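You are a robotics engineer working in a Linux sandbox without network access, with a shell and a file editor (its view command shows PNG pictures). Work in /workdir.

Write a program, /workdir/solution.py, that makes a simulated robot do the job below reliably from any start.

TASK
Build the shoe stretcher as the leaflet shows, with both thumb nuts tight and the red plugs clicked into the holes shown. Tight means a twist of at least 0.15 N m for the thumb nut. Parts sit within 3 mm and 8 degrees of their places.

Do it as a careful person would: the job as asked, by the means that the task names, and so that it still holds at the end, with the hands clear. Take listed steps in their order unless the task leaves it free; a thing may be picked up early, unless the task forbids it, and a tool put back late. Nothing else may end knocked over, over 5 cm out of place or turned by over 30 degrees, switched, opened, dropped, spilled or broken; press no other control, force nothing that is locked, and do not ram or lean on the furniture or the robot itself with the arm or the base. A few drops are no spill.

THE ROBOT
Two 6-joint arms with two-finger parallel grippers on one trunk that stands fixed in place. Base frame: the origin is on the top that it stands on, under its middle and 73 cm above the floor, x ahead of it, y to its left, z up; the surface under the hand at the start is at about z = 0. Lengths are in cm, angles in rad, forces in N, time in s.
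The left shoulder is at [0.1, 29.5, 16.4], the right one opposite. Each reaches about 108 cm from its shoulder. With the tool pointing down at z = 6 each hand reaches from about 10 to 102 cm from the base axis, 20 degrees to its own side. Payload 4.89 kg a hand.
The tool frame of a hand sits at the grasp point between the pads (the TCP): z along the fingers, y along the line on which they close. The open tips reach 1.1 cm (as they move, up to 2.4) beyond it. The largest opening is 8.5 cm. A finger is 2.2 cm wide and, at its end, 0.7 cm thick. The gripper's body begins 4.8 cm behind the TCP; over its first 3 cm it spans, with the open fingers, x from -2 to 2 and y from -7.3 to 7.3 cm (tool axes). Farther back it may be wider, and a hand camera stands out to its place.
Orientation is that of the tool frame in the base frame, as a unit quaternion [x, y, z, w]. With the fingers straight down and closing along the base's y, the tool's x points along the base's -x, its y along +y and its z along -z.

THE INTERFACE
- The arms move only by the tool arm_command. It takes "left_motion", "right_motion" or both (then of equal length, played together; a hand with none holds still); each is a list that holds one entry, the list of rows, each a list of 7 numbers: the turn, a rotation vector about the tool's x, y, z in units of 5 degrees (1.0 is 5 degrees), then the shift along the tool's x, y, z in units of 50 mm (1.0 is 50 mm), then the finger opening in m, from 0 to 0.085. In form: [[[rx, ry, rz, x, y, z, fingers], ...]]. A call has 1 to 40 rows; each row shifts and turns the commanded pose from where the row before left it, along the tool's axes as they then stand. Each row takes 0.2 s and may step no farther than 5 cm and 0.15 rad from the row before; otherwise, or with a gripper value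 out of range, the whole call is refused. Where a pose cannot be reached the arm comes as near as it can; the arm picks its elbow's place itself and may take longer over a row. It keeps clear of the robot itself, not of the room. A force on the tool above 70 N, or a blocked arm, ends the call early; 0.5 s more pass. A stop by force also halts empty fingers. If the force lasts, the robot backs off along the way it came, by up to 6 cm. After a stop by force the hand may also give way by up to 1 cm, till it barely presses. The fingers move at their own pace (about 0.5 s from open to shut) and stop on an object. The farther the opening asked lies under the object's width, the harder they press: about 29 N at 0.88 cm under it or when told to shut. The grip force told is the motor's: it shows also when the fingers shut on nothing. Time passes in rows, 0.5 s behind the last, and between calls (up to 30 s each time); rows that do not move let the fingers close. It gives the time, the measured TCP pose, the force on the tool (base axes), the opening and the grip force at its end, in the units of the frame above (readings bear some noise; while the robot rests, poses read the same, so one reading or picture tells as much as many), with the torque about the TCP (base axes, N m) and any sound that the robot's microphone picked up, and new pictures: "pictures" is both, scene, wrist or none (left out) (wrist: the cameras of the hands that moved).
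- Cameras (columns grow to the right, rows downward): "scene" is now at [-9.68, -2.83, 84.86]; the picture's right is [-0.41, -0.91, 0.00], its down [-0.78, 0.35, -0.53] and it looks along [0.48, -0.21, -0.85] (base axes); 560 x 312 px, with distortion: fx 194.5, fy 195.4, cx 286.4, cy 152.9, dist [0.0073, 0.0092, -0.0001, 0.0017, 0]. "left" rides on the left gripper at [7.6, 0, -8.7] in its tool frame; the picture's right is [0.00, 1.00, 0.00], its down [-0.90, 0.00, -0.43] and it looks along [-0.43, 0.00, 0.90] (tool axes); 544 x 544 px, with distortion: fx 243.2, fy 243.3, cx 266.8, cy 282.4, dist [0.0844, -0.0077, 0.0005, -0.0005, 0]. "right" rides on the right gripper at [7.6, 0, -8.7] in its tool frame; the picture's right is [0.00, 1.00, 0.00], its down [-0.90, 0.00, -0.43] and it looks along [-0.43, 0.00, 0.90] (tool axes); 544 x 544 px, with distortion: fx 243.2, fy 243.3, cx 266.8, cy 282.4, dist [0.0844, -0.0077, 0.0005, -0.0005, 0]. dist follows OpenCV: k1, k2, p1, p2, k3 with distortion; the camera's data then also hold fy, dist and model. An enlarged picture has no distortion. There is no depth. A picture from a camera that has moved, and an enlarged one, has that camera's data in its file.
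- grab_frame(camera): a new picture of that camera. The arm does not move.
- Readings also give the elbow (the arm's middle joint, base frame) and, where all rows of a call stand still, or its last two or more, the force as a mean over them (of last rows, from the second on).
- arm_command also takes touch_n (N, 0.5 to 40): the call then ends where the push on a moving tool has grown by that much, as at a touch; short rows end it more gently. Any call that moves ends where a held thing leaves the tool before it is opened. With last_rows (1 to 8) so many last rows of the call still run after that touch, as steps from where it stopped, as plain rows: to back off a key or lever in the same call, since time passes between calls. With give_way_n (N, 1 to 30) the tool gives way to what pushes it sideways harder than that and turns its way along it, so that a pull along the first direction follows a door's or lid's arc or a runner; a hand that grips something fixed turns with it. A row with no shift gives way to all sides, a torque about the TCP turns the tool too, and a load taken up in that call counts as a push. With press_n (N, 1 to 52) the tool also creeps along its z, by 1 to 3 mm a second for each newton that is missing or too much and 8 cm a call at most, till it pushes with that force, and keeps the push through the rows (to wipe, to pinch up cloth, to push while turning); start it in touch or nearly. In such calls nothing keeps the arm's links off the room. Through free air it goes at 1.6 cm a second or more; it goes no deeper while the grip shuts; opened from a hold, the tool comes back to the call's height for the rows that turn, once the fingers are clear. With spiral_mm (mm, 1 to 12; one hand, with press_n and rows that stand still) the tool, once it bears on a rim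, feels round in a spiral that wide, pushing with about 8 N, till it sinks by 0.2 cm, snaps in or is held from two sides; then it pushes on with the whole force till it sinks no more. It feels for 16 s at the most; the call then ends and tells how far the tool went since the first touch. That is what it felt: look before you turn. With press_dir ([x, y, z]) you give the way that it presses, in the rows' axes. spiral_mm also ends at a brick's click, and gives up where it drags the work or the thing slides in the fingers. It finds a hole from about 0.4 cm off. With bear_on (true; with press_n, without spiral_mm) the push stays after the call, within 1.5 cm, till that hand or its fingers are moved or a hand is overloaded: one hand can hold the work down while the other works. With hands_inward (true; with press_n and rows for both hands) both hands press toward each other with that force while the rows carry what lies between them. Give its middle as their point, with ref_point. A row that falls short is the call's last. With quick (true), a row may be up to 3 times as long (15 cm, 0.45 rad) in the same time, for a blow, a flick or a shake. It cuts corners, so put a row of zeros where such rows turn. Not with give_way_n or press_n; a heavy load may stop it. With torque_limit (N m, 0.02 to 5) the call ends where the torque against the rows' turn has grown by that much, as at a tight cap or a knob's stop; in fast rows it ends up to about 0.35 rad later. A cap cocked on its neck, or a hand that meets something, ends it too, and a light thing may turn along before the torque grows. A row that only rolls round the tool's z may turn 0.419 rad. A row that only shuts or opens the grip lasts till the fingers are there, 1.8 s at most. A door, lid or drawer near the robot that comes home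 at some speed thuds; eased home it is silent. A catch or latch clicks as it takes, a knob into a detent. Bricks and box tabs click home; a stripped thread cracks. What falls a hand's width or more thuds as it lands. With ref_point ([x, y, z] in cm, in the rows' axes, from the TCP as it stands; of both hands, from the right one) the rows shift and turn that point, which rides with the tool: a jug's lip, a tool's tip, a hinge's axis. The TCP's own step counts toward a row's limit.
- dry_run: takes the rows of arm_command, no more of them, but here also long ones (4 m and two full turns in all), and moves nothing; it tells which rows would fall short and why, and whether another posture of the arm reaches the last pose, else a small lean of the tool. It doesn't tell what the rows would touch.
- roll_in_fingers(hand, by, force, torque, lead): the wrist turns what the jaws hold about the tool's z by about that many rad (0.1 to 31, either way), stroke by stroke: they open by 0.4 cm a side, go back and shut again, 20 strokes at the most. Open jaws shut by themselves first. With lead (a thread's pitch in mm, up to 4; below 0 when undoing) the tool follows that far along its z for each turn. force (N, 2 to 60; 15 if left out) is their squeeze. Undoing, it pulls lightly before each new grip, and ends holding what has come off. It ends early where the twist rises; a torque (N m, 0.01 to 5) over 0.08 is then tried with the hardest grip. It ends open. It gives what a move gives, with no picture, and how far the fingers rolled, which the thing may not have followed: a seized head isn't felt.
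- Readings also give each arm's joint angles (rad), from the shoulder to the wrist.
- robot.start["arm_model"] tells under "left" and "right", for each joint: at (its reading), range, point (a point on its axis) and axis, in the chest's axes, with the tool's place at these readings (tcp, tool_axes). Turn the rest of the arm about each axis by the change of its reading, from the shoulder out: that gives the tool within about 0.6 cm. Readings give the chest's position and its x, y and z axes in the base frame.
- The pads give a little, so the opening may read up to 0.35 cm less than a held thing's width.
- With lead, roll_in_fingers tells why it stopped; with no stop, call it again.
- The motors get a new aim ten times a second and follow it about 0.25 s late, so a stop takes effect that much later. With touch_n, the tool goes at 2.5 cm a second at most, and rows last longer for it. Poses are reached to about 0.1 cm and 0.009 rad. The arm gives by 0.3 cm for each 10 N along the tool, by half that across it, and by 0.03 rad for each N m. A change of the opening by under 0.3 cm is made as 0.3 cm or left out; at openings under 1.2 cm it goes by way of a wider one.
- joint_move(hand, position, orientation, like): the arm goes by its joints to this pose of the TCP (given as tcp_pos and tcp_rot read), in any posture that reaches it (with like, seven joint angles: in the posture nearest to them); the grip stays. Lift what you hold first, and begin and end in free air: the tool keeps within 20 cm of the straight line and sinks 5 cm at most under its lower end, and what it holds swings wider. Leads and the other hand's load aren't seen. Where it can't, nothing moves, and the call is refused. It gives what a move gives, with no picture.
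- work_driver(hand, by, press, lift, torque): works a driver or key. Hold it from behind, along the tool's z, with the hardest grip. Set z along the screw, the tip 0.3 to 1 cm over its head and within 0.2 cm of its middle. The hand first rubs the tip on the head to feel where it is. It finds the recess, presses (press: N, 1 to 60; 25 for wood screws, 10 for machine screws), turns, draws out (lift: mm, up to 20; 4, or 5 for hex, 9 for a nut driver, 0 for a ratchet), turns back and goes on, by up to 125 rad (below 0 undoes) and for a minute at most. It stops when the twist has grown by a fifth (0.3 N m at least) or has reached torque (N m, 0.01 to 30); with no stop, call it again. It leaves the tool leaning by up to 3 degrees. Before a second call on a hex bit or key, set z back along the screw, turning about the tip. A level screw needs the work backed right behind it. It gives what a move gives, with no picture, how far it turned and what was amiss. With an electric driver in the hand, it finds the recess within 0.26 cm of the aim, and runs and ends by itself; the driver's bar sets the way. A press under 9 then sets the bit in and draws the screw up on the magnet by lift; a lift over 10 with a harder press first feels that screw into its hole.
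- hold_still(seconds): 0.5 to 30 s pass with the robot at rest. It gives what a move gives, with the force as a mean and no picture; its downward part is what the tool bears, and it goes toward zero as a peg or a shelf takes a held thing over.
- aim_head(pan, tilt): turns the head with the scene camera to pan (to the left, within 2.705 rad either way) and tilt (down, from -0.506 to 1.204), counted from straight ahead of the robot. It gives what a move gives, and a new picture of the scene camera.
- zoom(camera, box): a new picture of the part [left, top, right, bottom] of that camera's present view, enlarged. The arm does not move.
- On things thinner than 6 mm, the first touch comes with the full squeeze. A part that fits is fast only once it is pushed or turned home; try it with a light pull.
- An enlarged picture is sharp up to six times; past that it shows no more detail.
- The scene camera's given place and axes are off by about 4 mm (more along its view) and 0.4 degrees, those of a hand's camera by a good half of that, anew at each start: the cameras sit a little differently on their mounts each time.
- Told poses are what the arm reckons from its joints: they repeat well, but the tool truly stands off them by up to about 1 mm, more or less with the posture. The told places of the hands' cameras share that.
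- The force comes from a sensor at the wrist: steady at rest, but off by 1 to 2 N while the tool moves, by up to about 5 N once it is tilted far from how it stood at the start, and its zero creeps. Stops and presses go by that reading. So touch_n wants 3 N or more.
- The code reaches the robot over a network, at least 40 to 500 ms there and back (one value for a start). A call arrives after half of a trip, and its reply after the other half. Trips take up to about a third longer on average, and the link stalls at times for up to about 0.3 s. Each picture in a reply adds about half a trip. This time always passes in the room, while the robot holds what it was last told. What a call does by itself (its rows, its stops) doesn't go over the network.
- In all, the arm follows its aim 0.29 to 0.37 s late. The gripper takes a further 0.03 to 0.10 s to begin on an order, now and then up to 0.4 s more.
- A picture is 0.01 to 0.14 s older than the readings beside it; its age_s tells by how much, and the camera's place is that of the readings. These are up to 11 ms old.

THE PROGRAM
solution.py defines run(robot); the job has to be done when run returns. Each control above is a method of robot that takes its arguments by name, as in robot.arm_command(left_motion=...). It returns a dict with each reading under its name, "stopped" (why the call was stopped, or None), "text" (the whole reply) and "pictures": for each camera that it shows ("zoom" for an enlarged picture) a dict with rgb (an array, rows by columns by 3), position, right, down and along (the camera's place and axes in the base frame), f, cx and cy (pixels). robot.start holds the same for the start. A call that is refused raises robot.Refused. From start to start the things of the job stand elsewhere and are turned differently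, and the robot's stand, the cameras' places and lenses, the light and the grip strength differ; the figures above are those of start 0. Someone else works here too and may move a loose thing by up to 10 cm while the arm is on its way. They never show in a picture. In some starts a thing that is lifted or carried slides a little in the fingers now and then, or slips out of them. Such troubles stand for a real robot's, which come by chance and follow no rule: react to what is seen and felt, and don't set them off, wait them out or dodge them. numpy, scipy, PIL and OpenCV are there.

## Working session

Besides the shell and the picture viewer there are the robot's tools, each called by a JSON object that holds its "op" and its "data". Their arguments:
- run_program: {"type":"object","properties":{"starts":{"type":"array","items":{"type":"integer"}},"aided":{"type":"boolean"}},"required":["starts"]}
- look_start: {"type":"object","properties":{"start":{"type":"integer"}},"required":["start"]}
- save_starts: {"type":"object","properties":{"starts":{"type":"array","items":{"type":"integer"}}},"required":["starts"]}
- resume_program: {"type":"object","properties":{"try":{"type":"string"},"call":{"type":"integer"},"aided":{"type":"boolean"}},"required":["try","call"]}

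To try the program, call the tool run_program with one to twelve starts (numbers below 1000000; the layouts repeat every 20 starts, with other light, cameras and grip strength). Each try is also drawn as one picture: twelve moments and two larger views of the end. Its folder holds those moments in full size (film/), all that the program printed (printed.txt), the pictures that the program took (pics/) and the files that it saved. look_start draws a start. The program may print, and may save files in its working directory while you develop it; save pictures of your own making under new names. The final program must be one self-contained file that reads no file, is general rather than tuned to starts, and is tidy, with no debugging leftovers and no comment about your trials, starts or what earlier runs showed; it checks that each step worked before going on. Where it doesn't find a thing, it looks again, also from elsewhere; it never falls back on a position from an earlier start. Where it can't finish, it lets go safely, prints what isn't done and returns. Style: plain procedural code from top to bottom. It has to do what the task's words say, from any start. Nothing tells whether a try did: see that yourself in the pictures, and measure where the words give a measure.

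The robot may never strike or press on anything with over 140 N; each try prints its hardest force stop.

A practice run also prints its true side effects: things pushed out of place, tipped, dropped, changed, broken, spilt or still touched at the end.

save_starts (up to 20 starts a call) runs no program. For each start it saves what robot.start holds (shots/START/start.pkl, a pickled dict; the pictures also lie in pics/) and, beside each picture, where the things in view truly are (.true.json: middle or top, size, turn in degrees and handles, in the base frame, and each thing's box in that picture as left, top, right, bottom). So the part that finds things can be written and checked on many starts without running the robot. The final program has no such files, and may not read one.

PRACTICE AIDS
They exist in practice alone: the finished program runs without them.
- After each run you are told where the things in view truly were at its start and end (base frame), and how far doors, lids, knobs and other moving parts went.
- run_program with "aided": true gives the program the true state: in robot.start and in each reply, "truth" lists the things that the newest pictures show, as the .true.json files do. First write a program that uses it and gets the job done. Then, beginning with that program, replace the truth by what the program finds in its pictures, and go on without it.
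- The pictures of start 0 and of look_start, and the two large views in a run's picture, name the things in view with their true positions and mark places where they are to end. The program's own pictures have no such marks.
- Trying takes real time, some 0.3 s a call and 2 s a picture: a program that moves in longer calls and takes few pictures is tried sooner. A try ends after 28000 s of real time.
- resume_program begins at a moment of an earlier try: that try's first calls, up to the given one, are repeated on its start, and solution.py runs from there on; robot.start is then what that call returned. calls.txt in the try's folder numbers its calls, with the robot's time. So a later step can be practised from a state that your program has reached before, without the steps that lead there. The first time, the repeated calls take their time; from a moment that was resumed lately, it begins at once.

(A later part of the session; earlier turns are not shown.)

```bash
cd /workdir && sed -n 298,533p runs/021_start602/log.txt | grep -v " dry " | cut -c1-250
```

```text
  fit064 v[69] spindle q 0.70 [ 25.72 -12.58   1.01] yaw -93.3 lean [-0.2  0.4] | moved [ 0.01 -0.05  0.01] [-0.4 -0.2  0.1] | true-fit [-0.09 -0.02  0.05] yaw -93.0 tilt 0
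  fit065 v[69] spindle q 0.84 [ 25.7  -12.57   1.01] yaw -93.4 lean [0.  0.1] | moved [ 0.01 -0.04  0.01] [-0.1 -0.  -0.2] | true-fit [-0.07 -0.02  0.04] yaw -93.0 tilt 0
   <- sight_seat [ 25.7  -12.57   5.58] yaw -93.4 lean [-0. -0.]
PRINT FORCED DROP plate
   #241 t387 R 12  [ 25.42 -12.94  10.41] y7.5 F[0.08, -0.84, 0.46] T[0.07, 0.01, 0.0] w1.61 g0.1 
PRINT fit_plate: the plate is not in the fingers
== clear_hands [544s]
   #242 t388 R 4  [ 25.45 -12.92  12.3 ] y7.5 F[0.07, -1.08, 0.08] T[0.11, 0.02, -0.02] w1.61 g0.0 
== fit_plate [546s]
== find plate [546s]
   #244 t390 R 8  [35.32 -7.38 21.99] y-0.1 F[-0.48, -1.23, 0.47] T[0.15, -0.04, -0.08] w1.61 g0.1 
  jdg066 v[71] spindle q 0.57 [ 25.6  -12.62   1.02] yaw -93.3 lean [-0.4  0.8] | moved [ 0.06 -0.14  0.02] [-0.7 -0.5  0. ] | true-fit [0.01 0.01 0.06] yaw -93.0 tilt 0
   #248 t393 R 7  [ 35.27 -19.36  21.96] y-0.2 F[-0.18, -1.8, 0.24] T[0.08, -0.04, -0.06] w1.61 g0.2 
  jdg067 v[73] spindle q 0.55 [ 25.64 -12.6    1.  ] yaw -93.4 lean [0.  0.6] | moved [-0.  0.  0.] [-0.6  0.  -0.1] | true-fit [-0.03  0.01  0.05] yaw -93.0 tilt 0
  search v[70, 72] plate (1s): 0.69 [ 27.33 -18.83   3.93] yaw 86.2 lean [-10.    3.5] ; 0.69 [ 27.33 -18.83   3.93] yaw 86.2 lean [-10.    3.5] ; 0.65 [ 27.33 -18.83   3.93] yaw 86.2 lean [-9.3  3.3]  | true-fit [0.06 0.1  0.13] yaw -93.0 tilt 0
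  best068 v[70, 72] plate q 0.69 [ 27.33 -18.83   3.93] yaw 86.2 lean [-10.    3.5] | moved [ 0. -0.  0.] [-0. -0.  0.] | true-fit [0.06 0.1  0.13] yaw -93.0 tilt 0
   #252 t397 R 8  [ 34.31 -15.82  16.36] y22.1 F[0.37, -0.6, -0.03] T[0.1, 0.0, 0.02] w1.61 g0.0 
   #255 t399 R 7  [ 25.91 -19.36  14.23] y22.5 F[-0.09, -0.44, -0.51] T[0.0, 0.05, 0.02] w1.61 g0.1 
   #258 t403 R 13  [ 27.25 -20.38  14.21] y90.9 F[-0.27, -0.34, -0.21] T[0.01, -0.06, 0.0] w1.61 g0.1 
  search v[74, 75, 76] plate (3s): 0.82 [ 27.4  -18.76   4.06] yaw 87.1 lean [-1.1 -0. ] ; 0.82 [ 27.4  -18.76   4.06] yaw 87.1 lean [-1.1 -0. ] ; 0.51 [ 27.48 -18.68   3.66] yaw 85.0 lean [  0.1 -10.9]  | true-fit [ 0.    0.06 -0.01] yaw -93.0 tilt 
  best069 v[74, 75, 76] plate q 0.82 [ 27.4  -18.76   4.06] yaw 87.1 lean [-1.1 -0. ] | moved [ 0.  0. -0.] [ 0.  0. -0.] | true-fit [ 0.    0.06 -0.01] yaw -93.0 tilt 0
== inspect right spindle [570s]
   #261 t408 R 11  [31.75 -5.6  16.18] y37.1 F[-0.21, -0.26, -0.24] T[0.08, -0.06, 0.01] w1.61 g0.0 
  jdg070 v[77] spindle q 0.62 [ 25.62 -12.57   1.02] yaw -93.3 lean [-0.1  1.5] | moved [-0.03 -0.05  0.02] [-1.5 -0.2  0.1] | true-fit [-0.06 -0.03  0.05] yaw -93.0 tilt 0
== take right plate [575s]
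== inspect right plate [575s]
   #264 t411 R 7  [ 34.38 -15.8   16.51] y22.4 F[0.1, -0.85, -0.38] T[-0.03, 0.02, 0.02] w1.61 g0.0 
  jdg071 v[78] plate q 0.92 [ 27.39 -18.71   4.06] yaw 87.1 lean [-0.  -0.1] | moved [ 0.04  0.01 -0.  ] [-0.1 -0.  -0. ] | true-fit [ 0.01  0.01 -0.01] yaw -93.0 tilt 0
   choose_hold fitting_holds right plate at [ 27.39 -18.71   4.06] yaw 87.1 lean [0. 0.] 2 goals (1s) -> None
== take left plate [578s]
== inspect left plate [578s]
   #266 t415 R 16  [ 40.8  -18.04  62.96] y0.2 F[-0.46, -0.63, 0.51] T[0.0, 0.01, 0.01] w1.61 g0.0 
   #268 t420 L 21  [ 31.32 -25.25  16.5 ] y-58.4 F[0.26, -0.29, -0.35] T[-0.05, 0.0, 0.01] w6.05 g0.0 
  jdg072 v[79] plate q 0.90 [ 27.42 -18.65   4.06] yaw 87.3 lean [-0.  -0.1] | moved [ 0.06 -0.03 -0.  ] [-0.1  0.   0.2] | true-fit [-0.02 -0.05 -0.01] yaw -93.0 tilt 0
   choose_hold fitting_holds left plate at [ 27.42 -18.65   4.06] yaw 87.3 lean [-0. -0.] 2 goals (0s) -> None
== lay_out plate False [587s]
   #270 t425 L 21  [41.17 17.92 63.09] y-0.2 F[-0.13, 0.5, 0.03] T[-0.05, -0.01, 0.02] w6.05 g0.0 
   choose_hold all_holds right plate at [ 27.42 -18.65   4.06] yaw 87.3 lean [-0. -0.] 48 goals (11s) -> tool [ 27.45 -18.68   5.42] yaw 120.0 lean [ 0. -0.] FLIP w 6.1 open 7.9 goal tool [22.35 12.98  2.36] yaw -105.0 lean [-0.  0.] FLIP
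   choose_hold fitting_holds right plate at [32.35 12.95  1.  ] yaw 87.3 lean [ 0. -0.] 2 goals (0s) -> tool [32.35 12.95  3.43] yaw 177.3 lean [ 0. -0.] FLIP w 2.8 open 4.6 goal tool [ 25.7  -12.56   8.01] yaw 176.7 lean [ 0. -0.] FLIP
   choose_hold fitting_holds right plate at [32.35 12.95  1.  ] yaw 132.3 lean [0. 0.] 2 goals (0s) -> tool [32.35 12.95  3.43] yaw -137.7 lean [0. 0.] FLIP w 2.8 open 4.6 goal tool [ 25.7  -12.56   8.01] yaw 176.7 lean [ 0. -0.] FLIP
   choose_hold fitting_holds right plate at [32.35 12.95  1.  ] yaw 177.3 lean [0. 0.] 2 goals (0s) -> tool [32.35 12.95  3.43] yaw -92.7 lean [0. 0.] FLIP w 2.8 open 4.6 goal tool [ 25.7  -12.56   8.01] yaw 176.7 lean [ 0. -0.] FLIP
   choose_hold fitting_holds right plate at [32.35 12.95  1.  ] yaw -137.7 lean [0. 0.] 2 goals (0s) -> tool [32.35 12.95  3.43] yaw -47.7 lean [0. 0.] FLIP w 2.8 open 4.6 goal tool [ 25.7  -12.56   8.01] yaw 176.7 lean [ 0. -0.] FLIP
   choose_hold fitting_holds right plate at [32.35 12.95  1.  ] yaw -92.7 lean [-0.  0.] 2 goals (1s) -> tool [32.35 12.95  3.43] yaw 177.3 lean [-0.  0.] FLIP w 2.8 open 4.6 goal tool [ 25.7  -12.56   8.01] yaw 176.7 lean [ 0. -0.] FLIP
   choose_hold fitting_holds right plate at [32.35 12.95  1.  ] yaw -47.7 lean [-0. -0.] 2 goals (1s) -> tool [32.35 12.95  3.43] yaw -137.7 lean [-0. -0.] FLIP w 2.8 open 4.6 goal tool [ 25.7  -12.56   8.01] yaw 176.7 lean [ 0. -0.] FLIP
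   choose_hold fitting_holds right plate at [32.35 12.95  1.  ] yaw -2.7 lean [-0. -0.] 2 goals (0s) -> tool [32.35 12.95  3.43] yaw -92.7 lean [-0. -0.] FLIP w 2.8 open 4.6 goal tool [ 25.7  -12.56   8.01] yaw 176.7 lean [ 0. -0.] FLIP
   choose_hold fitting_holds right plate at [32.35 12.95  1.  ] yaw 42.3 lean [-0. -0.] 2 goals (0s) -> tool [32.35 12.95  3.43] yaw -47.7 lean [-0. -0.] FLIP w 2.8 open 4.6 goal tool [ 25.7  -12.56   8.01] yaw 176.7 lean [ 0. -0.] FLIP
   choose_hold fitting_holds right plate at [ 22.35 -39.05   1.  ] yaw 87.3 lean [ 0. -0.] 2 goals (1s) -> None
   choose_hold fitting_holds right plate at [ 22.35 -39.05   1.  ] yaw 132.3 lean [0. 0.] 2 goals (1s) -> None
   choose_hold fitting_holds right plate at [ 22.35 -39.05   1.  ] yaw 177.3 lean [0. 0.] 2 goals (1s) -> None
   choose_hold fitting_holds right plate at [ 22.35 -39.05   1.  ] yaw -137.7 lean [0. 0.] 2 goals (0s) -> None
   choose_hold fitting_holds right plate at [ 22.35 -39.05   1.  ] yaw -92.7 lean [-0.  0.] 2 goals (1s) -> None
   choose_hold fitting_holds right plate at [ 22.35 -39.05   1.  ] yaw -47.7 lean [-0. -0.] 2 goals (1s) -> None
   choose_hold fitting_holds right plate at [ 22.35 -39.05   1.  ] yaw -2.7 lean [-0. -0.] 2 goals (1s) -> None
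   choose_hold fitting_holds right plate at [ 22.35 -39.05   1.  ] yaw 42.3 lean [-0. -0.] 2 goals (0s) -> None
   choose_hold fitting_holds right plate at [27.35 12.95  1.  ] yaw 87.3 lean [ 0. -0.] 2 goals (0s) -> tool [27.35 12.95  3.43] yaw 177.3 lean [ 0. -0.] FLIP w 2.8 open 4.6 goal tool [ 25.7  -12.56   8.01] yaw 176.7 lean [ 0. -0.] FLIP
   choose_hold fitting_holds right plate at [27.35 12.95  1.  ] yaw 132.3 lean [0. 0.] 2 goals (0s) -> tool [27.35 12.95  3.43] yaw -137.7 lean [0. 0.] FLIP w 2.8 open 4.6 goal tool [ 25.7  -12.56   8.01] yaw 176.7 lean [ 0. -0.] FLIP
== take right plate [611s]
== inspect right plate [611s]
   #309 t438 R 16  [ 34.38 -15.5   16.52] y22.1 F[0.3, -0.41, -0.52] T[0.07, -0.01, 0.03] w1.61 g0.0 
  jdg073 v[80] plate q 0.92 [ 27.38 -18.76   4.06] yaw 87.1 lean [-0.  -0.1] | moved [-0.11  0.04 -0.  ] [-0.1  0.  -0.2] | true-fit [ 0.02  0.06 -0.01] yaw -93.0 tilt 0
   choose_hold all_holds right plate at [ 27.38 -18.76   4.06] yaw 87.1 lean [-0. -0.] 10 goals (9s) -> tool [ 27.4  -18.78   5.42] yaw 120.0 lean [ 0. -0.] FLIP w 6.1 open 7.9 goal tool [32.37 12.98  2.36] yaw -149.8 lean [0. 0.] FLIP
   #313 t448 R 15  [ 27.44 -18.75  12.33] y-60.0 F[0.34, -0.42, -0.13] T[0.03, 0.06, 0.01] w7.89 g0.1 
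   #314 t451 R 13 {'touch_n': 8} [ 27.43 -18.74   6.93] y-60.0 F[-0.04, -0.69, -0.3] T[0.07, -0.01, 0.04] w7.89 g0.0 
  jdg074 v[80, 81] plate q 0.86 [ 27.38 -18.76   4.11] yaw 87.1 lean [0.6 0.4] | moved [ 0.   -0.01  0.05] [ 0.4 -0.6 -0. ] | true-fit [ 0.01  0.06 -0.06] yaw -93.0 tilt 0
  jdg075 v[81] plate q 0.82 [ 27.41 -18.79   4.06] yaw 87.0 lean [0.5 0.3] | moved [-0.03 -0.02 -0.05] [-0.1  0.  -0. ] | true-fit [-0.01  0.09 -0.01] yaw -93.0 tilt 0
   #316 t453 R 3  [ 27.41 -18.74   7.05] y-60.0 F[-0.08, -0.69, -0.2] T[0.09, -0.02, 0.04] w7.89 g0.1 
   #317 t455 R 6 {'touch_n': 6} [ 27.41 -18.78   5.45] y-60.0 F[0.12, -0.3, -0.09] T[0.05, -0.01, 0.03] w7.89 g0.0 
   #318 t456 R 1  [ 27.44 -18.79   6.01] y-60.0 F[-2.75, -1.31, 14.02] T[-0.3, 0.48, -0.01] w4.99 g5.0 
PRINT fit_plate: the plate is not in the fingers
== clear_hands [638s]
   #319 t458 R 7  [ 27.34 -18.84  11.78] y-60.0 F[-0.17, -0.6, -0.51] T[0.01, 0.02, 0.0] w4.88 g0.1 
== fit_plate [643s]
== find plate [643s]
   #321 t461 R 13  [ 37.43 -12.8   21.99] y-0.1 F[-0.35, -1.35, 0.32] T[0.13, -0.09, -0.08] w4.88 g0.0 
  jdg076 v[83] spindle q 0.55 [ 25.1  -12.6    1.03] yaw -96.0 lean [-0.4  0.3] | moved [ 0.07 -0.6   0.03] [-0.2 -0.5 -2.7] | true-fit [0.12 0.   0.06] yaw -96.0 tilt 0
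   #325 t464 R 7  [ 37.35 -24.7   22.05] y-0.3 F[-0.37, -1.74, 0.18] T[0.06, -0.06, -0.05] w4.88 g0.1 
  jdg077 v[85] spindle q 0.53 [ 25.11 -12.61   1.02] yaw -96.1 lean [-0.3  0.1] | moved [0.04 0.01 0.02] [-0.  -0.3 -0.1] | true-fit [0.1  0.03 0.05] yaw -96.0 tilt 0
  search v[82, 84] plate (1s): 0.70 [ 26.79 -19.     4.14] yaw 73.6 lean [ 3.5 -2.8] ; 0.70 [ 26.79 -19.     4.14] yaw 73.6 lean [ 3.5 -2.8] ; 0.62 [ 26.91 -19.22   3.51] yaw 78.4 lean [ -3.4 -17.6]  | true-fit [ 0.02  0.11 -0.09] yaw -107.0 tilt 0
  best078 v[82, 84] plate q 0.70 [ 26.79 -19.     4.14] yaw 73.6 lean [ 3.5 -2.8] | moved [-0.  0. -0.] [ 0. -0.  0.] | true-fit [ 0.02  0.11 -0.09] yaw -107.0 tilt 0
   #329 t468 R 8  [ 33.77 -16.14  16.54] y22.3 F[0.55, -0.24, -0.29] T[0.09, 0.05, 0.01] w4.88 g0.0 
   #332 t470 R 7  [ 25.35 -19.54  14.36] y22.3 F[-0.28, -0.86, -0.7] T[0.08, 0.05, 0.0] w4.88 g0.0 
   #335 t474 R 13  [ 26.66 -20.55  14.51] y91.3 F[-0.27, -0.49, -0.43] T[0.03, -0.06, 0.02] w4.88 g0.1 
  search v[86, 87, 88] plate (3s): 0.86 [ 26.77 -18.95   4.06] yaw 72.6 lean [-1.7  0.4] ; 0.86 [ 26.77 -18.95   4.06] yaw 72.6 lean [-1.7  0.4] ; 0.73 [ 26.77 -18.95   4.06] yaw 72.6 lean [-1.7  0.4]  | true-fit [ 0.03  0.05 -0.01] yaw -107.0 tilt 0
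  best079 v[86, 87, 88] plate q 0.86 [ 26.77 -18.95   4.06] yaw 72.6 lean [-1.7  0.4] | moved [-0.  0.  0.] [ 0.  0. -0.] | true-fit [ 0.03  0.05 -0.01] yaw -107.0 tilt 0
== inspect right spindle [664s]
   #338 t479 R 11  [31.27 -5.58 16.18] y37.4 F[0.02, -0.67, -0.56] T[0.17, -0.01, 0.0] w4.88 g0.0 
  jdg080 v[89] spindle q 0.60 [ 25.12 -12.62   1.03] yaw -96.0 lean [-0.4 -0.2] | moved [0.02 0.   0.03] [ 0.3 -0.4  0.1] | true-fit [0.12 0.02 0.05] yaw -96.0 tilt 0
== take right plate [670s]
== inspect right plate [670s]
   #341 t482 R 7  [ 33.71 -15.98  16.48] y22.7 F[0.06, -1.04, -0.68] T[0.02, 0.02, 0.01] w4.88 g0.2 
  jdg081 v[90] plate q 0.92 [ 26.78 -18.95   4.06] yaw 72.6 lean [-0. -0.] | moved [-0.   -0.01  0.  ] [-0. -0.  0.] | true-fit [ 0.02  0.05 -0.01] yaw -107.0 tilt 0
   choose_hold fitting_holds right plate at [ 26.78 -18.95   4.06] yaw 72.6 lean [-0.  0.] 2 goals (0s) -> None
== take left plate [673s]
== inspect left plate [673s]
   #343 t486 R 16  [ 40.97 -18.14  62.98] y0.1 F[-0.81, -0.79, 0.09] T[0.06, -0.04, 0.0] w4.88 g0.1 
   #345 t491 L 21  [ 30.65 -25.49  16.5 ] y-59.1 F[0.57, -0.21, -0.17] T[-0.08, 0.07, 0.03] w6.05 g0.0 
  jdg082 v[91] plate q 0.91 [ 26.81 -18.87   4.06] yaw 72.8 lean [-0.  -0.1] | moved [ 0.09 -0.01 -0.  ] [-0.1  0.   0.2] | true-fit [-0.01 -0.03 -0.01] yaw -107.0 tilt 0
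   choose_hold fitting_holds left plate at [ 26.81 -18.87   4.06] yaw 72.8 lean [-0.  0.] 2 goals (1s) -> None
== lay_out plate False [682s]
   #347 t496 L 21  [40.93 18.06 62.95] y-0.0 F[-0.23, 0.42, 0.33] T[0.03, 0.04, 0.02] w6.05 g0.1 
   choose_hold all_holds right plate at [ 26.81 -18.87   4.06] yaw 72.8 lean [-0.  0.] 48 goals (14s) -> tool [ 26.83 -18.9    5.41] yaw -75.0 lean [-0.  0.] FLIP w 6.1 open 7.9 goal tool [22.34 12.92  2.36] yaw -120.0 lean [-0. -0.] FLIP
   choose_hold fitting_holds right plate at [32.35 12.95  1.  ] yaw 72.8 lean [ 0. -0.] 2 goals (0s) -> tool [32.35 12.95  3.43] yaw 162.8 lean [ 0. -0.] FLIP w 2.8 open 4.6 goal tool [ 25.11 -12.6    8.01] yaw 174.0 lean [0. 0.] FLIP
   choose_hold fitting_holds right plate at [32.35 12.95  1.  ] yaw 117.8 lean [0. 0.] 2 goals (0s) -> tool [32.35 12.95  3.43] yaw -152.2 lean [0. 0.] FLIP w 2.8 open 4.6 goal tool [ 25.11 -12.6    8.01] yaw 174.0 lean [0. 0.] FLIP
   choose_hold fitting_holds right plate at [32.35 12.95  1.  ] yaw 162.8 lean [0. 0.] 2 goals (0s) -> tool [32.35 12.95  3.43] yaw -107.2 lean [0. 0.] FLIP w 2.8 open 4.6 goal tool [ 25.11 -12.6    8.01] yaw 174.0 lean [0. 0.] FLIP
   choose_hold fitting_holds right plate at [32.35 12.95  1.  ] yaw -152.2 lean [0. 0.] 2 goals (0s) -> tool [32.35 12.95  3.43] yaw -62.2 lean [0. 0.] FLIP w 2.8 open 4.6 goal tool [ 25.11 -12.6    8.01] yaw 174.0 lean [0. 0.] FLIP
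   choose_hold fitting_holds right plate at [32.35 12.95  1.  ] yaw -107.2 lean [-0.  0.] 2 goals (0s) -> tool [32.35 12.95  3.43] yaw 162.8 lean [-0.  0.] FLIP w 2.8 open 4.6 goal tool [ 25.11 -12.6    8.01] yaw 174.0 lean [0. 0.] FLIP
   choose_hold fitting_holds right plate at [32.35 12.95  1.  ] yaw -62.2 lean [-0.  0.] 2 goals (0s) -> tool [32.35 12.95  3.43] yaw -152.2 lean [-0. -0.] FLIP w 2.8 open 4.6 goal tool [ 25.11 -12.6    8.01] yaw 174.0 lean [0. 0.] FLIP
   choose_hold fitting_holds right plate at [32.35 12.95  1.  ] yaw -17.2 lean [-0. -0.] 2 goals (0s) -> tool [32.35 12.95  3.43] yaw -107.2 lean [-0. -0.] FLIP w 2.8 open 4.6 goal tool [ 25.11 -12.6    8.01] yaw 174.0 lean [0. 0.] FLIP
   choose_hold fitting_holds right plate at [32.35 12.95  1.  ] yaw 27.8 lean [-0. -0.] 2 goals (0s) -> tool [32.35 12.95  3.43] yaw -62.2 lean [-0. -0.] FLIP w 2.8 open 4.6 goal tool [ 25.11 -12.6    8.01] yaw 174.0 lean [0. 0.] FLIP
   choose_hold fitting_holds right plate at [ 22.35 -39.05   1.  ] yaw 72.8 lean [ 0. -0.] 2 goals (0s) -> None
   choose_hold fitting_holds right plate at [ 22.35 -39.05   1.  ] yaw 117.8 lean [0. 0.] 2 goals (0s) -> None
   choose_hold fitting_holds right plate at [ 22.35 -39.05   1.  ] yaw 162.8 lean [0. 0.] 2 goals (0s) -> None
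   choose_hold fitting_holds right plate at [ 22.35 -39.05   1.  ] yaw -152.2 lean [0. 0.] 2 goals (0s) -> None
   choose_hold fitting_holds right plate at [ 22.35 -39.05   1.  ] yaw -107.2 lean [-0.  0.] 2 goals (0s) -> None
   choose_hold fitting_holds right plate at [ 22.35 -39.05   1.  ] yaw -62.2 lean [-0.  0.] 2 goals (0s) -> None
   choose_hold fitting_holds right plate at [ 22.35 -39.05   1.  ] yaw -17.2 lean [-0. -0.] 2 goals (0s) -> None
   choose_hold fitting_holds right plate at [ 22.35 -39.05   1.  ] yaw 27.8 lean [-0. -0.] 2 goals (0s) -> None
   choose_hold fitting_holds right plate at [27.35 12.95  1.  ] yaw 72.8 lean [ 0. -0.] 2 goals (0s) -> tool [27.35 12.95  3.43] yaw 162.8 lean [ 0. -0.] FLIP w 2.8 open 4.6 goal tool [ 25.11 -12.6    8.01] yaw 174.0 lean [0. 0.] FLIP
   choose_hold fitting_holds right plate at [27.35 12.95  1.  ] yaw 117.8 lean [0. 0.] 2 goals (0s) -> tool [27.35 12.95  3.43] yaw -152.2 lean [0. 0.] FLIP w 2.8 open 4.6 goal tool [ 25.11 -12.6    8.01] yaw 174.0 lean [0. 0.] FLIP
== take right plate [707s]
== inspect right plate [707s]
   #387 t510 R 16  [ 33.9  -15.89  16.52] y22.3 F[0.41, -0.25, -0.5] T[0.06, 0.06, 0.02] w4.88 g0.0 
  jdg083 v[92] plate q 0.91 [ 26.77 -18.95   4.06] yaw 72.6 lean [-0.  -0.1] | moved [-0.09  0.02 -0.  ] [-0.1 -0.  -0.2] | true-fit [ 0.03  0.05 -0.01] yaw -107.0 tilt 0
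   choose_hold all_holds right plate at [ 26.77 -18.95   4.06] yaw 72.6 lean [-0.  0.] 10 goals (13s) -> tool [ 26.79 -18.98   5.41] yaw -75.0 lean [ 0. -0.] FLIP w 6.1 open 7.9 goal tool [32.34 12.92  2.36] yaw -119.8 lean [-0. -0.] FLIP
   #391 t520 R 15  [ 26.79 -18.9   12.33] y105.0 F[0.13, -0.52, -0.29] T[0.05, 0.05, 0.02] w7.89 g0.0 
   #392 t523 R 13 {'touch_n': 8} [ 26.84 -19.05   6.94] y105.0 F[-0.01, -0.5, -0.18] T[0.04, 0.0, 0.02] w7.89 g0.1 
  jdg084 v[92, 93] plate q 0.89 [ 26.76 -18.95   4.06] yaw 72.6 lean [-1.4  0.5] | moved [-0.01  0.01 -0.  ] [ 0.   1.5 -0. ] | true-fit [ 0.04  0.05 -0.01] yaw -107.0 tilt 0
  jdg085 v[93] plate q 0.88 [ 26.75 -18.95   4.05] yaw 72.6 lean [-1.4  0.5] | moved [ 0.    0.01 -0.01] [ 0. -0. -0.] | true-fit [ 0.05  0.04 -0.  ] yaw -107.0 tilt 0
   #394 t525 R 3  [ 26.75 -19.01   6.96] y105.0 F[-0.1, -0.64, -0.06] T[0.02, 0.0, 0.02] w7.89 g0.1 
   #395 t527 R 6 {'touch_n': 6} [ 26.76 -19.     5.37] y105.0 F[-0.21, -0.56, -0.12] T[0.05, -0.03, 0.02] w7.89 g0.1 
   #396 t528 R 1  [ 26.7  -19.     5.99] y105.1 F[-6.37, -2.98, 15.73] T[-0.12, 0.67, 0.03] w5.08 g7.7 
PRINT fit_plate: the plate is not in the fingers
== clear_hands [740s]
   #397 t530 R 1  [ 26.73 -18.98   6.01] y105.1 F[-0.36, -0.59, -0.25] T[0.06, -0.04, 0.02] w6.0 g0.1 
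   #398 t532 R 7  [ 26.62 -19.05  11.69] y105.1 F[-0.27, -0.55, -0.52] T[0.01, -0.01, -0.01] w6.0 g0.0 
== fit_plate [747s]
== find plate [747s]
   #400 t536 R 18  [ 36.68 -12.95  21.97] y-0.0 F[-0.56, -1.25, 0.01] T[0.06, -0.11, -0.06] w6.0 g0.1 
  jdg086 v[95] spindle q 0.51 [ 25.25 -12.54   0.98] yaw -95.1 lean [0.2 0.4] | moved [-0.07  0.14 -0.02] [-0.4  0.2  1. ] | true-fit [0.03 0.06 0.05] yaw -95.0 tilt 0
   #404 t539 R 8  [ 36.53 -24.93  21.93] y0.0 F[-0.38, -1.51, -0.31] T[0.06, -0.01, -0.06] w6.0 g0.0 
  jdg087 v[97] spindle q 0.52 [ 25.31 -12.46   1.  ] yaw -95.0 lean [-0.   0.7] | moved [-0.09  0.03 -0.  ] [-0.7 -0.1  0. ] | true-fit [-0.04 -0.02  0.06] yaw -95.0 tilt 0
  search v[94, 96] plate (2s): 0.69 [ 26.03 -19.71   4.2 ] yaw 40.7 lean [ 0.5 -5.7] ; 0.69 [ 26.03 -19.71   4.2 ] yaw 40.7 lean [ 0.5 -5.7] ; 0.68 [ 26.   -19.75   4.08] yaw 38.6 lean [-10.6   8.5]  | true-fit [ 0.08  0.11 -0.15] yaw -141.0 tilt 0
  best088 v[94, 96] plate q 0.69 [ 26.03 -19.71   4.2 ] yaw 40.7 lean [ 0.5 -5.7] | moved [0. 0. 0.] [-0. -0. -0.] | true-fit [ 0.08  0.11 -0.15] yaw -141.0 tilt 0
   #408 t543 R 8  [ 33.03 -16.87  16.62] y21.4 F[0.38, -0.31, -0.46] T[0.06, 0.02, 0.0] w6.0 g0.1 
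   #411 t545 R 7  [ 24.55 -20.19  14.48] y21.4 F[-0.2, -0.61, -0.44] T[0.03, 0.04, 0.01] w6.0 g0.1 
   #414 t549 R 13  [ 25.98 -21.3   14.54] y90.1 F[-0.14, -0.43, -0.56] T[0.02, -0.01, 0.01] w6.0 g0.2 
  search v[98, 99, 100] plate (3s): 0.80 [ 26.05 -19.66   4.02] yaw 39.3 lean [-0.7  1. ] ; 0.80 [ 26.05 -19.66   4.02] yaw 39.3 lean [-0.7  1. ] ; 0.29 [ 25.32 -20.03   3.92] yaw 15.3 lean [ 4.2 -5. ]  | true-fit [0.05 0.06 0.03] yaw -141.0 tilt 0
  best089 v[98, 99, 100] plate q 0.80 [ 26.05 -19.66   4.02] yaw 39.3 lean [-0.7  1. ] | moved [0. 0. 0.] [ 0.  0. -0.] | true-fit [0.05 0.06 0.03] yaw -141.0 tilt 0
== inspect right spindle [771s]
   #417 t554 R 11  [31.4  -5.41 16.22] y37.8 F[-0.12, -0.38, -0.59] T[0.09, -0.04, 0.02] w6.0 g0.1 
  jdg090 v[101] spindle q 0.56 [ 25.23 -12.51   1.  ] yaw -95.2 lean [-0.   0.7] | moved [ 0.06 -0.11  0.  ] [-0.7 -0.1 -0.2] | true-fit [0.03 0.03 0.05] yaw -95.0 tilt 0
== take right plate [776s]
== inspect right plate [776s]
   #420 t557 R 7  [ 33.01 -16.78  16.39] y21.3 F[-0.21, -0.99, -0.6] T[0.0, -0.01, 0.0] w6.0 g0.1 
  jdg091 v[102] plate q 0.88 [ 26.04 -19.65   4.02] yaw 39.3 lean [-0.1 -0. ] | moved [-0.    0.01 -0.  ] [-0.1  0.  -0.1] | true-fit [0.06 0.05 0.03] yaw -141.0 tilt 0
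   choose_hold fitting_holds right plate at [ 26.04 -19.65   4.02] yaw 39.3 lean [-0. -0.] 2 goals (1s) -> tool [ 26.04 -19.65   6.35] yaw 129.3 lean [-0. -0.] FLIP w 2.8 open 3.9 goal tool [ 25.26 -12.51   7.91] yaw 174.8 lean [-0.  0.] FLIP
   #424 t561 R 14  [ 26.09 -19.64  12.34] y-50.7 F[0.09, -0.28, -0.39] T[0.03, 0.02, 0.01] w3.89 g0.0 
   #425 t564 R 12 {'touch_n': 8} [ 26.04 -19.72   7.4 ] y-50.7 F[-0.06, -0.37, 0.05] T[0.01, 0.0, 0.02] w3.89 g0.0 
  jdg092 v[102, 103] plate q 0.87 [ 26.05 -19.67   4.14] yaw -140.7 lean [0.3 0.6] | moved [0.01 0.01 0.11] [-0.6 -0.3  0. ] | true-fit [ 0.05  0.07 -0.09] yaw -141.0 tilt 0
  jdg093 v[103] plate q 0.90 [ 26.06 -19.7    4.09] yaw -140.7 lean [0.2 0.4] | moved [ 0.01  0.03 -0.05] [0.2 0.1 0. ] | true-fit [ 0.04  0.1  -0.04] yaw -141.0 tilt 0
   #427 t566 R 3  [ 26.09 -19.65   7.49] y-50.7 F[-0.28, -0.48, -0.38] T[0.04, -0.05, 0.0] w3.89 g0.1 
   #428 t567 R 5 {'touch_n': 6} [ 25.97 -19.66   6.49] y-50.7 F[-0.19, -0.43, -0.02] T[0.02, -0.01, 0.0] w3.89 g0.0 
   #429 t568 R 1  [ 26.   -19.65   6.69] y-50.7 F[-1.58, -1.5, 5.6] T[-0.02, 0.01, 0.03] w1.61 g0.0 
PRINT fit_plate: the plate is not in the fingers
== clear_hands [792s]
   #430 t570 R 6  [ 25.97 -19.64  12.11] y-50.7 F[-0.23, -0.37, -0.51] T[0.01, 0.03, 0.0] w1.61 g0.0 
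== fit_plate [795s]
== find plate [795s]
   #432 t573 R 11  [ 36.09 -13.63  21.95] y-0.4 F[-0.41, -1.24, 0.17] T[0.12, -0.07, -0.08] w1.61 g0.1 
  jdg094 v[105] spindle q 0.55 [ 25.25 -12.5    0.99] yaw -95.0 lean [-0.   0.3] | moved [-0.01 -0.02 -0.01] [-0.3 -0.   0.2] | true-fit [0.04 0.01 0.06] yaw -95.0 tilt 0
   #436 t576 R 8  [ 36.1  -25.74  22.05] y0.1 F[-0.49, -1.54, 0.09] T[0.07, -0.07, -0.06] w1.61 g0.1 
  jdg095 v[107] spindle q 0.54 [ 25.33 -12.45   1.  ] yaw -95.0 lean [-0.1  0.3] | moved [-0.05  0.07 -0.  ] [-0.3 -0.1  0. ] | true-fit [-0.04 -0.04  0.06] yaw -95.0 tilt 0
  search v[104, 106] plate (1s): 0.73 [ 26.27 -19.65   4.13] yaw 43.4 lean [ 2.7 -6.3] ; 0.73 [ 26.27 -19.65   4.13] yaw 43.4 lean [ 2.7 -6.3] ; 0.23 [ 24.73 -20.16   4.4 ] yaw -4.4 lean [ -7.5 -12.5]  | true-fit [ 0.05  0.06 -0.08] yaw -138.0 tilt 0
  best096 v[104, 106] plate q 0.73 [ 26.27 -19.65   4.13] yaw 43.4 lean [ 2.7 -6.3] | moved [-0. -0.  0.] [-0.  0. -0.] | true-fit [ 0.05  0.06 -0.08] yaw -138.0 tilt 0
   #440 t580 R 8  [ 33.26 -16.81  16.54] y21.6 F[0.1, -0.29, -0.56] T[0.11, -0.03, 0.03] w1.61 g0.1 
   #443 t582 R 7  [ 24.71 -20.14  14.36] y21.5 F[-0.36, -0.64, -0.55] T[0.06, 0.02, 0.02] w1.61 g0.0 
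   #446 t586 R 13  [ 26.21 -21.19  14.44] y90.2 F[-0.3, -0.25, -0.36] T[0.02, -0.05, 0.01] w1.61 g0.1 
  search v[108, 109, 110] plate (2s): 0.80 [ 26.26 -19.64   4.11] yaw 42.4 lean [-1.1  1.6] ; 0.80 [ 26.26 -19.64   4.11] yaw 42.4 lean [-1.1  1.6] ; 0.73 [ 26.26 -19.64   4.11] yaw 42.4 lean [-1.1  1.6]  | true-fit [ 0.04  0.04 -0.06] yaw -138.0 til
  best097 v[108, 109, 110] plate q 0.80 [ 26.26 -19.64   4.11] yaw 42.4 lean [-1.1  1.6] | moved [-0.  0.  0.] [ 0.  0. -0.] | true-fit [ 0.04  0.04 -0.06] yaw -138.0 tilt 0
== inspect right spindle [815s]
   #449 t591 R 11  [31.49 -5.37 16.25] y37.4 F[-0.15, -0.32, -0.47] T[0.1, -0.06, 0.0] w1.61 g0.1 
  jdg098 v[111] spindle q 0.59 [ 25.28 -12.5    1.01] yaw -95.1 lean [-0.3  0.7] | moved [ 0.06 -0.06  0.01] [-0.7 -0.3 -0.1] | true-fit [-0.02  0.    0.06] yaw -95.0 tilt 0
== take right plate [820s]
== inspect right plate [820s]
   #452 t593 R 7  [ 33.26 -16.82  16.55] y21.6 F[-0.14, -0.83, -0.24] T[-0.04, -0.02, 0.0] w1.61 g0.1 
  jdg099 v[112] plate q 0.89 [ 26.27 -19.59   4.11] yaw 42.3 lean [-0.1 -0. ] | moved [ 0.04  0.02 -0.  ] [-0.1  0.  -0.1] | true-fit [ 0.03 -0.01 -0.06] yaw -138.0 tilt 0
   choose_hold fitting_holds right plate at [ 26.27 -19.59   4.11] yaw 42.3 lean [-0. -0.] 2 goals (1s) -> tool [ 26.27 -19.59   6.43] yaw -47.7 lean [-0. -0.] FLIP w 2.8 open 3.9 goal tool [ 25.31 -12.48   7.91] yaw 174.9 lean [-0.  0.] FLIP
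   #456 t599 R 19  [ 26.3  -19.62  12.31] y131.9 F[0.05, -0.61, -0.38] T[0.1, 0.02, 0.01] w3.89 g0.0 
   #457 t602 R 12 {'touch_n': 8} [ 26.24 -19.61   7.56] y132.4 F[-0.2, -0.75, -0.34] T[0.09, -0.04, 0.01] w3.89 g0.1 
  jdg100 v[112, 113] plate q 0.80 [ 26.25 -19.61   4.06] yaw 42.2 lean [-2.5  2.9] | moved [-0.03  0.   -0.05] [ 0.   3.8 -0.2] | true-fit [ 0.04  0.01 -0.01] yaw -138.0 tilt 0
  jdg101 v[113] plate q 0.84 [ 26.18 -19.59   3.96] yaw 42.3 lean [-1.9  3.1] | moved [-0.04  0.06 -0.1 ] [ 0.6 -0.3  0.1] | true-fit [ 0.11 -0.01  0.09] yaw -138.0 tilt 0
   #459 t603 R 3  [ 26.26 -19.6    7.38] y132.5 F[-0.15, -0.81, -0.16] T[0.08, -0.03, 0.01] w3.89 g0.1 
   #460 t605 R 4 {'touch_n': 6} [ 26.24 -19.59   6.41] y132.5 F[0.24, -0.3, -0.26] T[0.03, 0.02, 0.01] w3.89 g0.0 
   #461 t606 R 1  [ 26.23 -19.6    6.44] y132.5 F[0.04, -0.52, 0.77] T[0.01, 0.08, 0.01] w2.81 g45.0 
   #462 t608 R 6  [ 26.28 -19.56   7.87] y132.5 F[-0.68, -0.6, -1.09] T[0.06, -0.07, 0.0] w2.81 g44.8 
   #463 t610 R 5  [ 26.28 -19.55  12.34] y132.5 F[-0.41, -0.54, -0.97] T[0.03, -0.04, -0.01] w2.81 g44.9 
  fit102 v[114] plate q 0.85 [ 26.26 -19.61   9.98] yaw 42.4 lean [-0.2 -0.1] | moved [-0.06 -0.01 -0.01] [-0.3  0.   0.3] | true-fit [ 0.04  0.01 -0.13] yaw -138.0 tilt 0
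   <- take [ 25.31 -12.48   5.58] yaw -95.1 lean [-0.  0.]
== put_on right spindle [850s]
== sight_seat right spindle [851s]
   #467 t610 R 22  [ 26.28 -19.55  12.35] y132.5 F[-0.1, -0.6, -0.9] T[0.05, 0.01, -0.01] w1.61 g0.0 stopped in row 1 (right hand): the held thing left the tool
PRINT fit_plate: the plate is not in the fingers
== clear_hands [852s]
PRINT GAVE UP fit_plate
PRINT Stopped, as end. Not fitted: plate, nut 1, nut 2, heel, plug 1, plug 2, plug 3.
```

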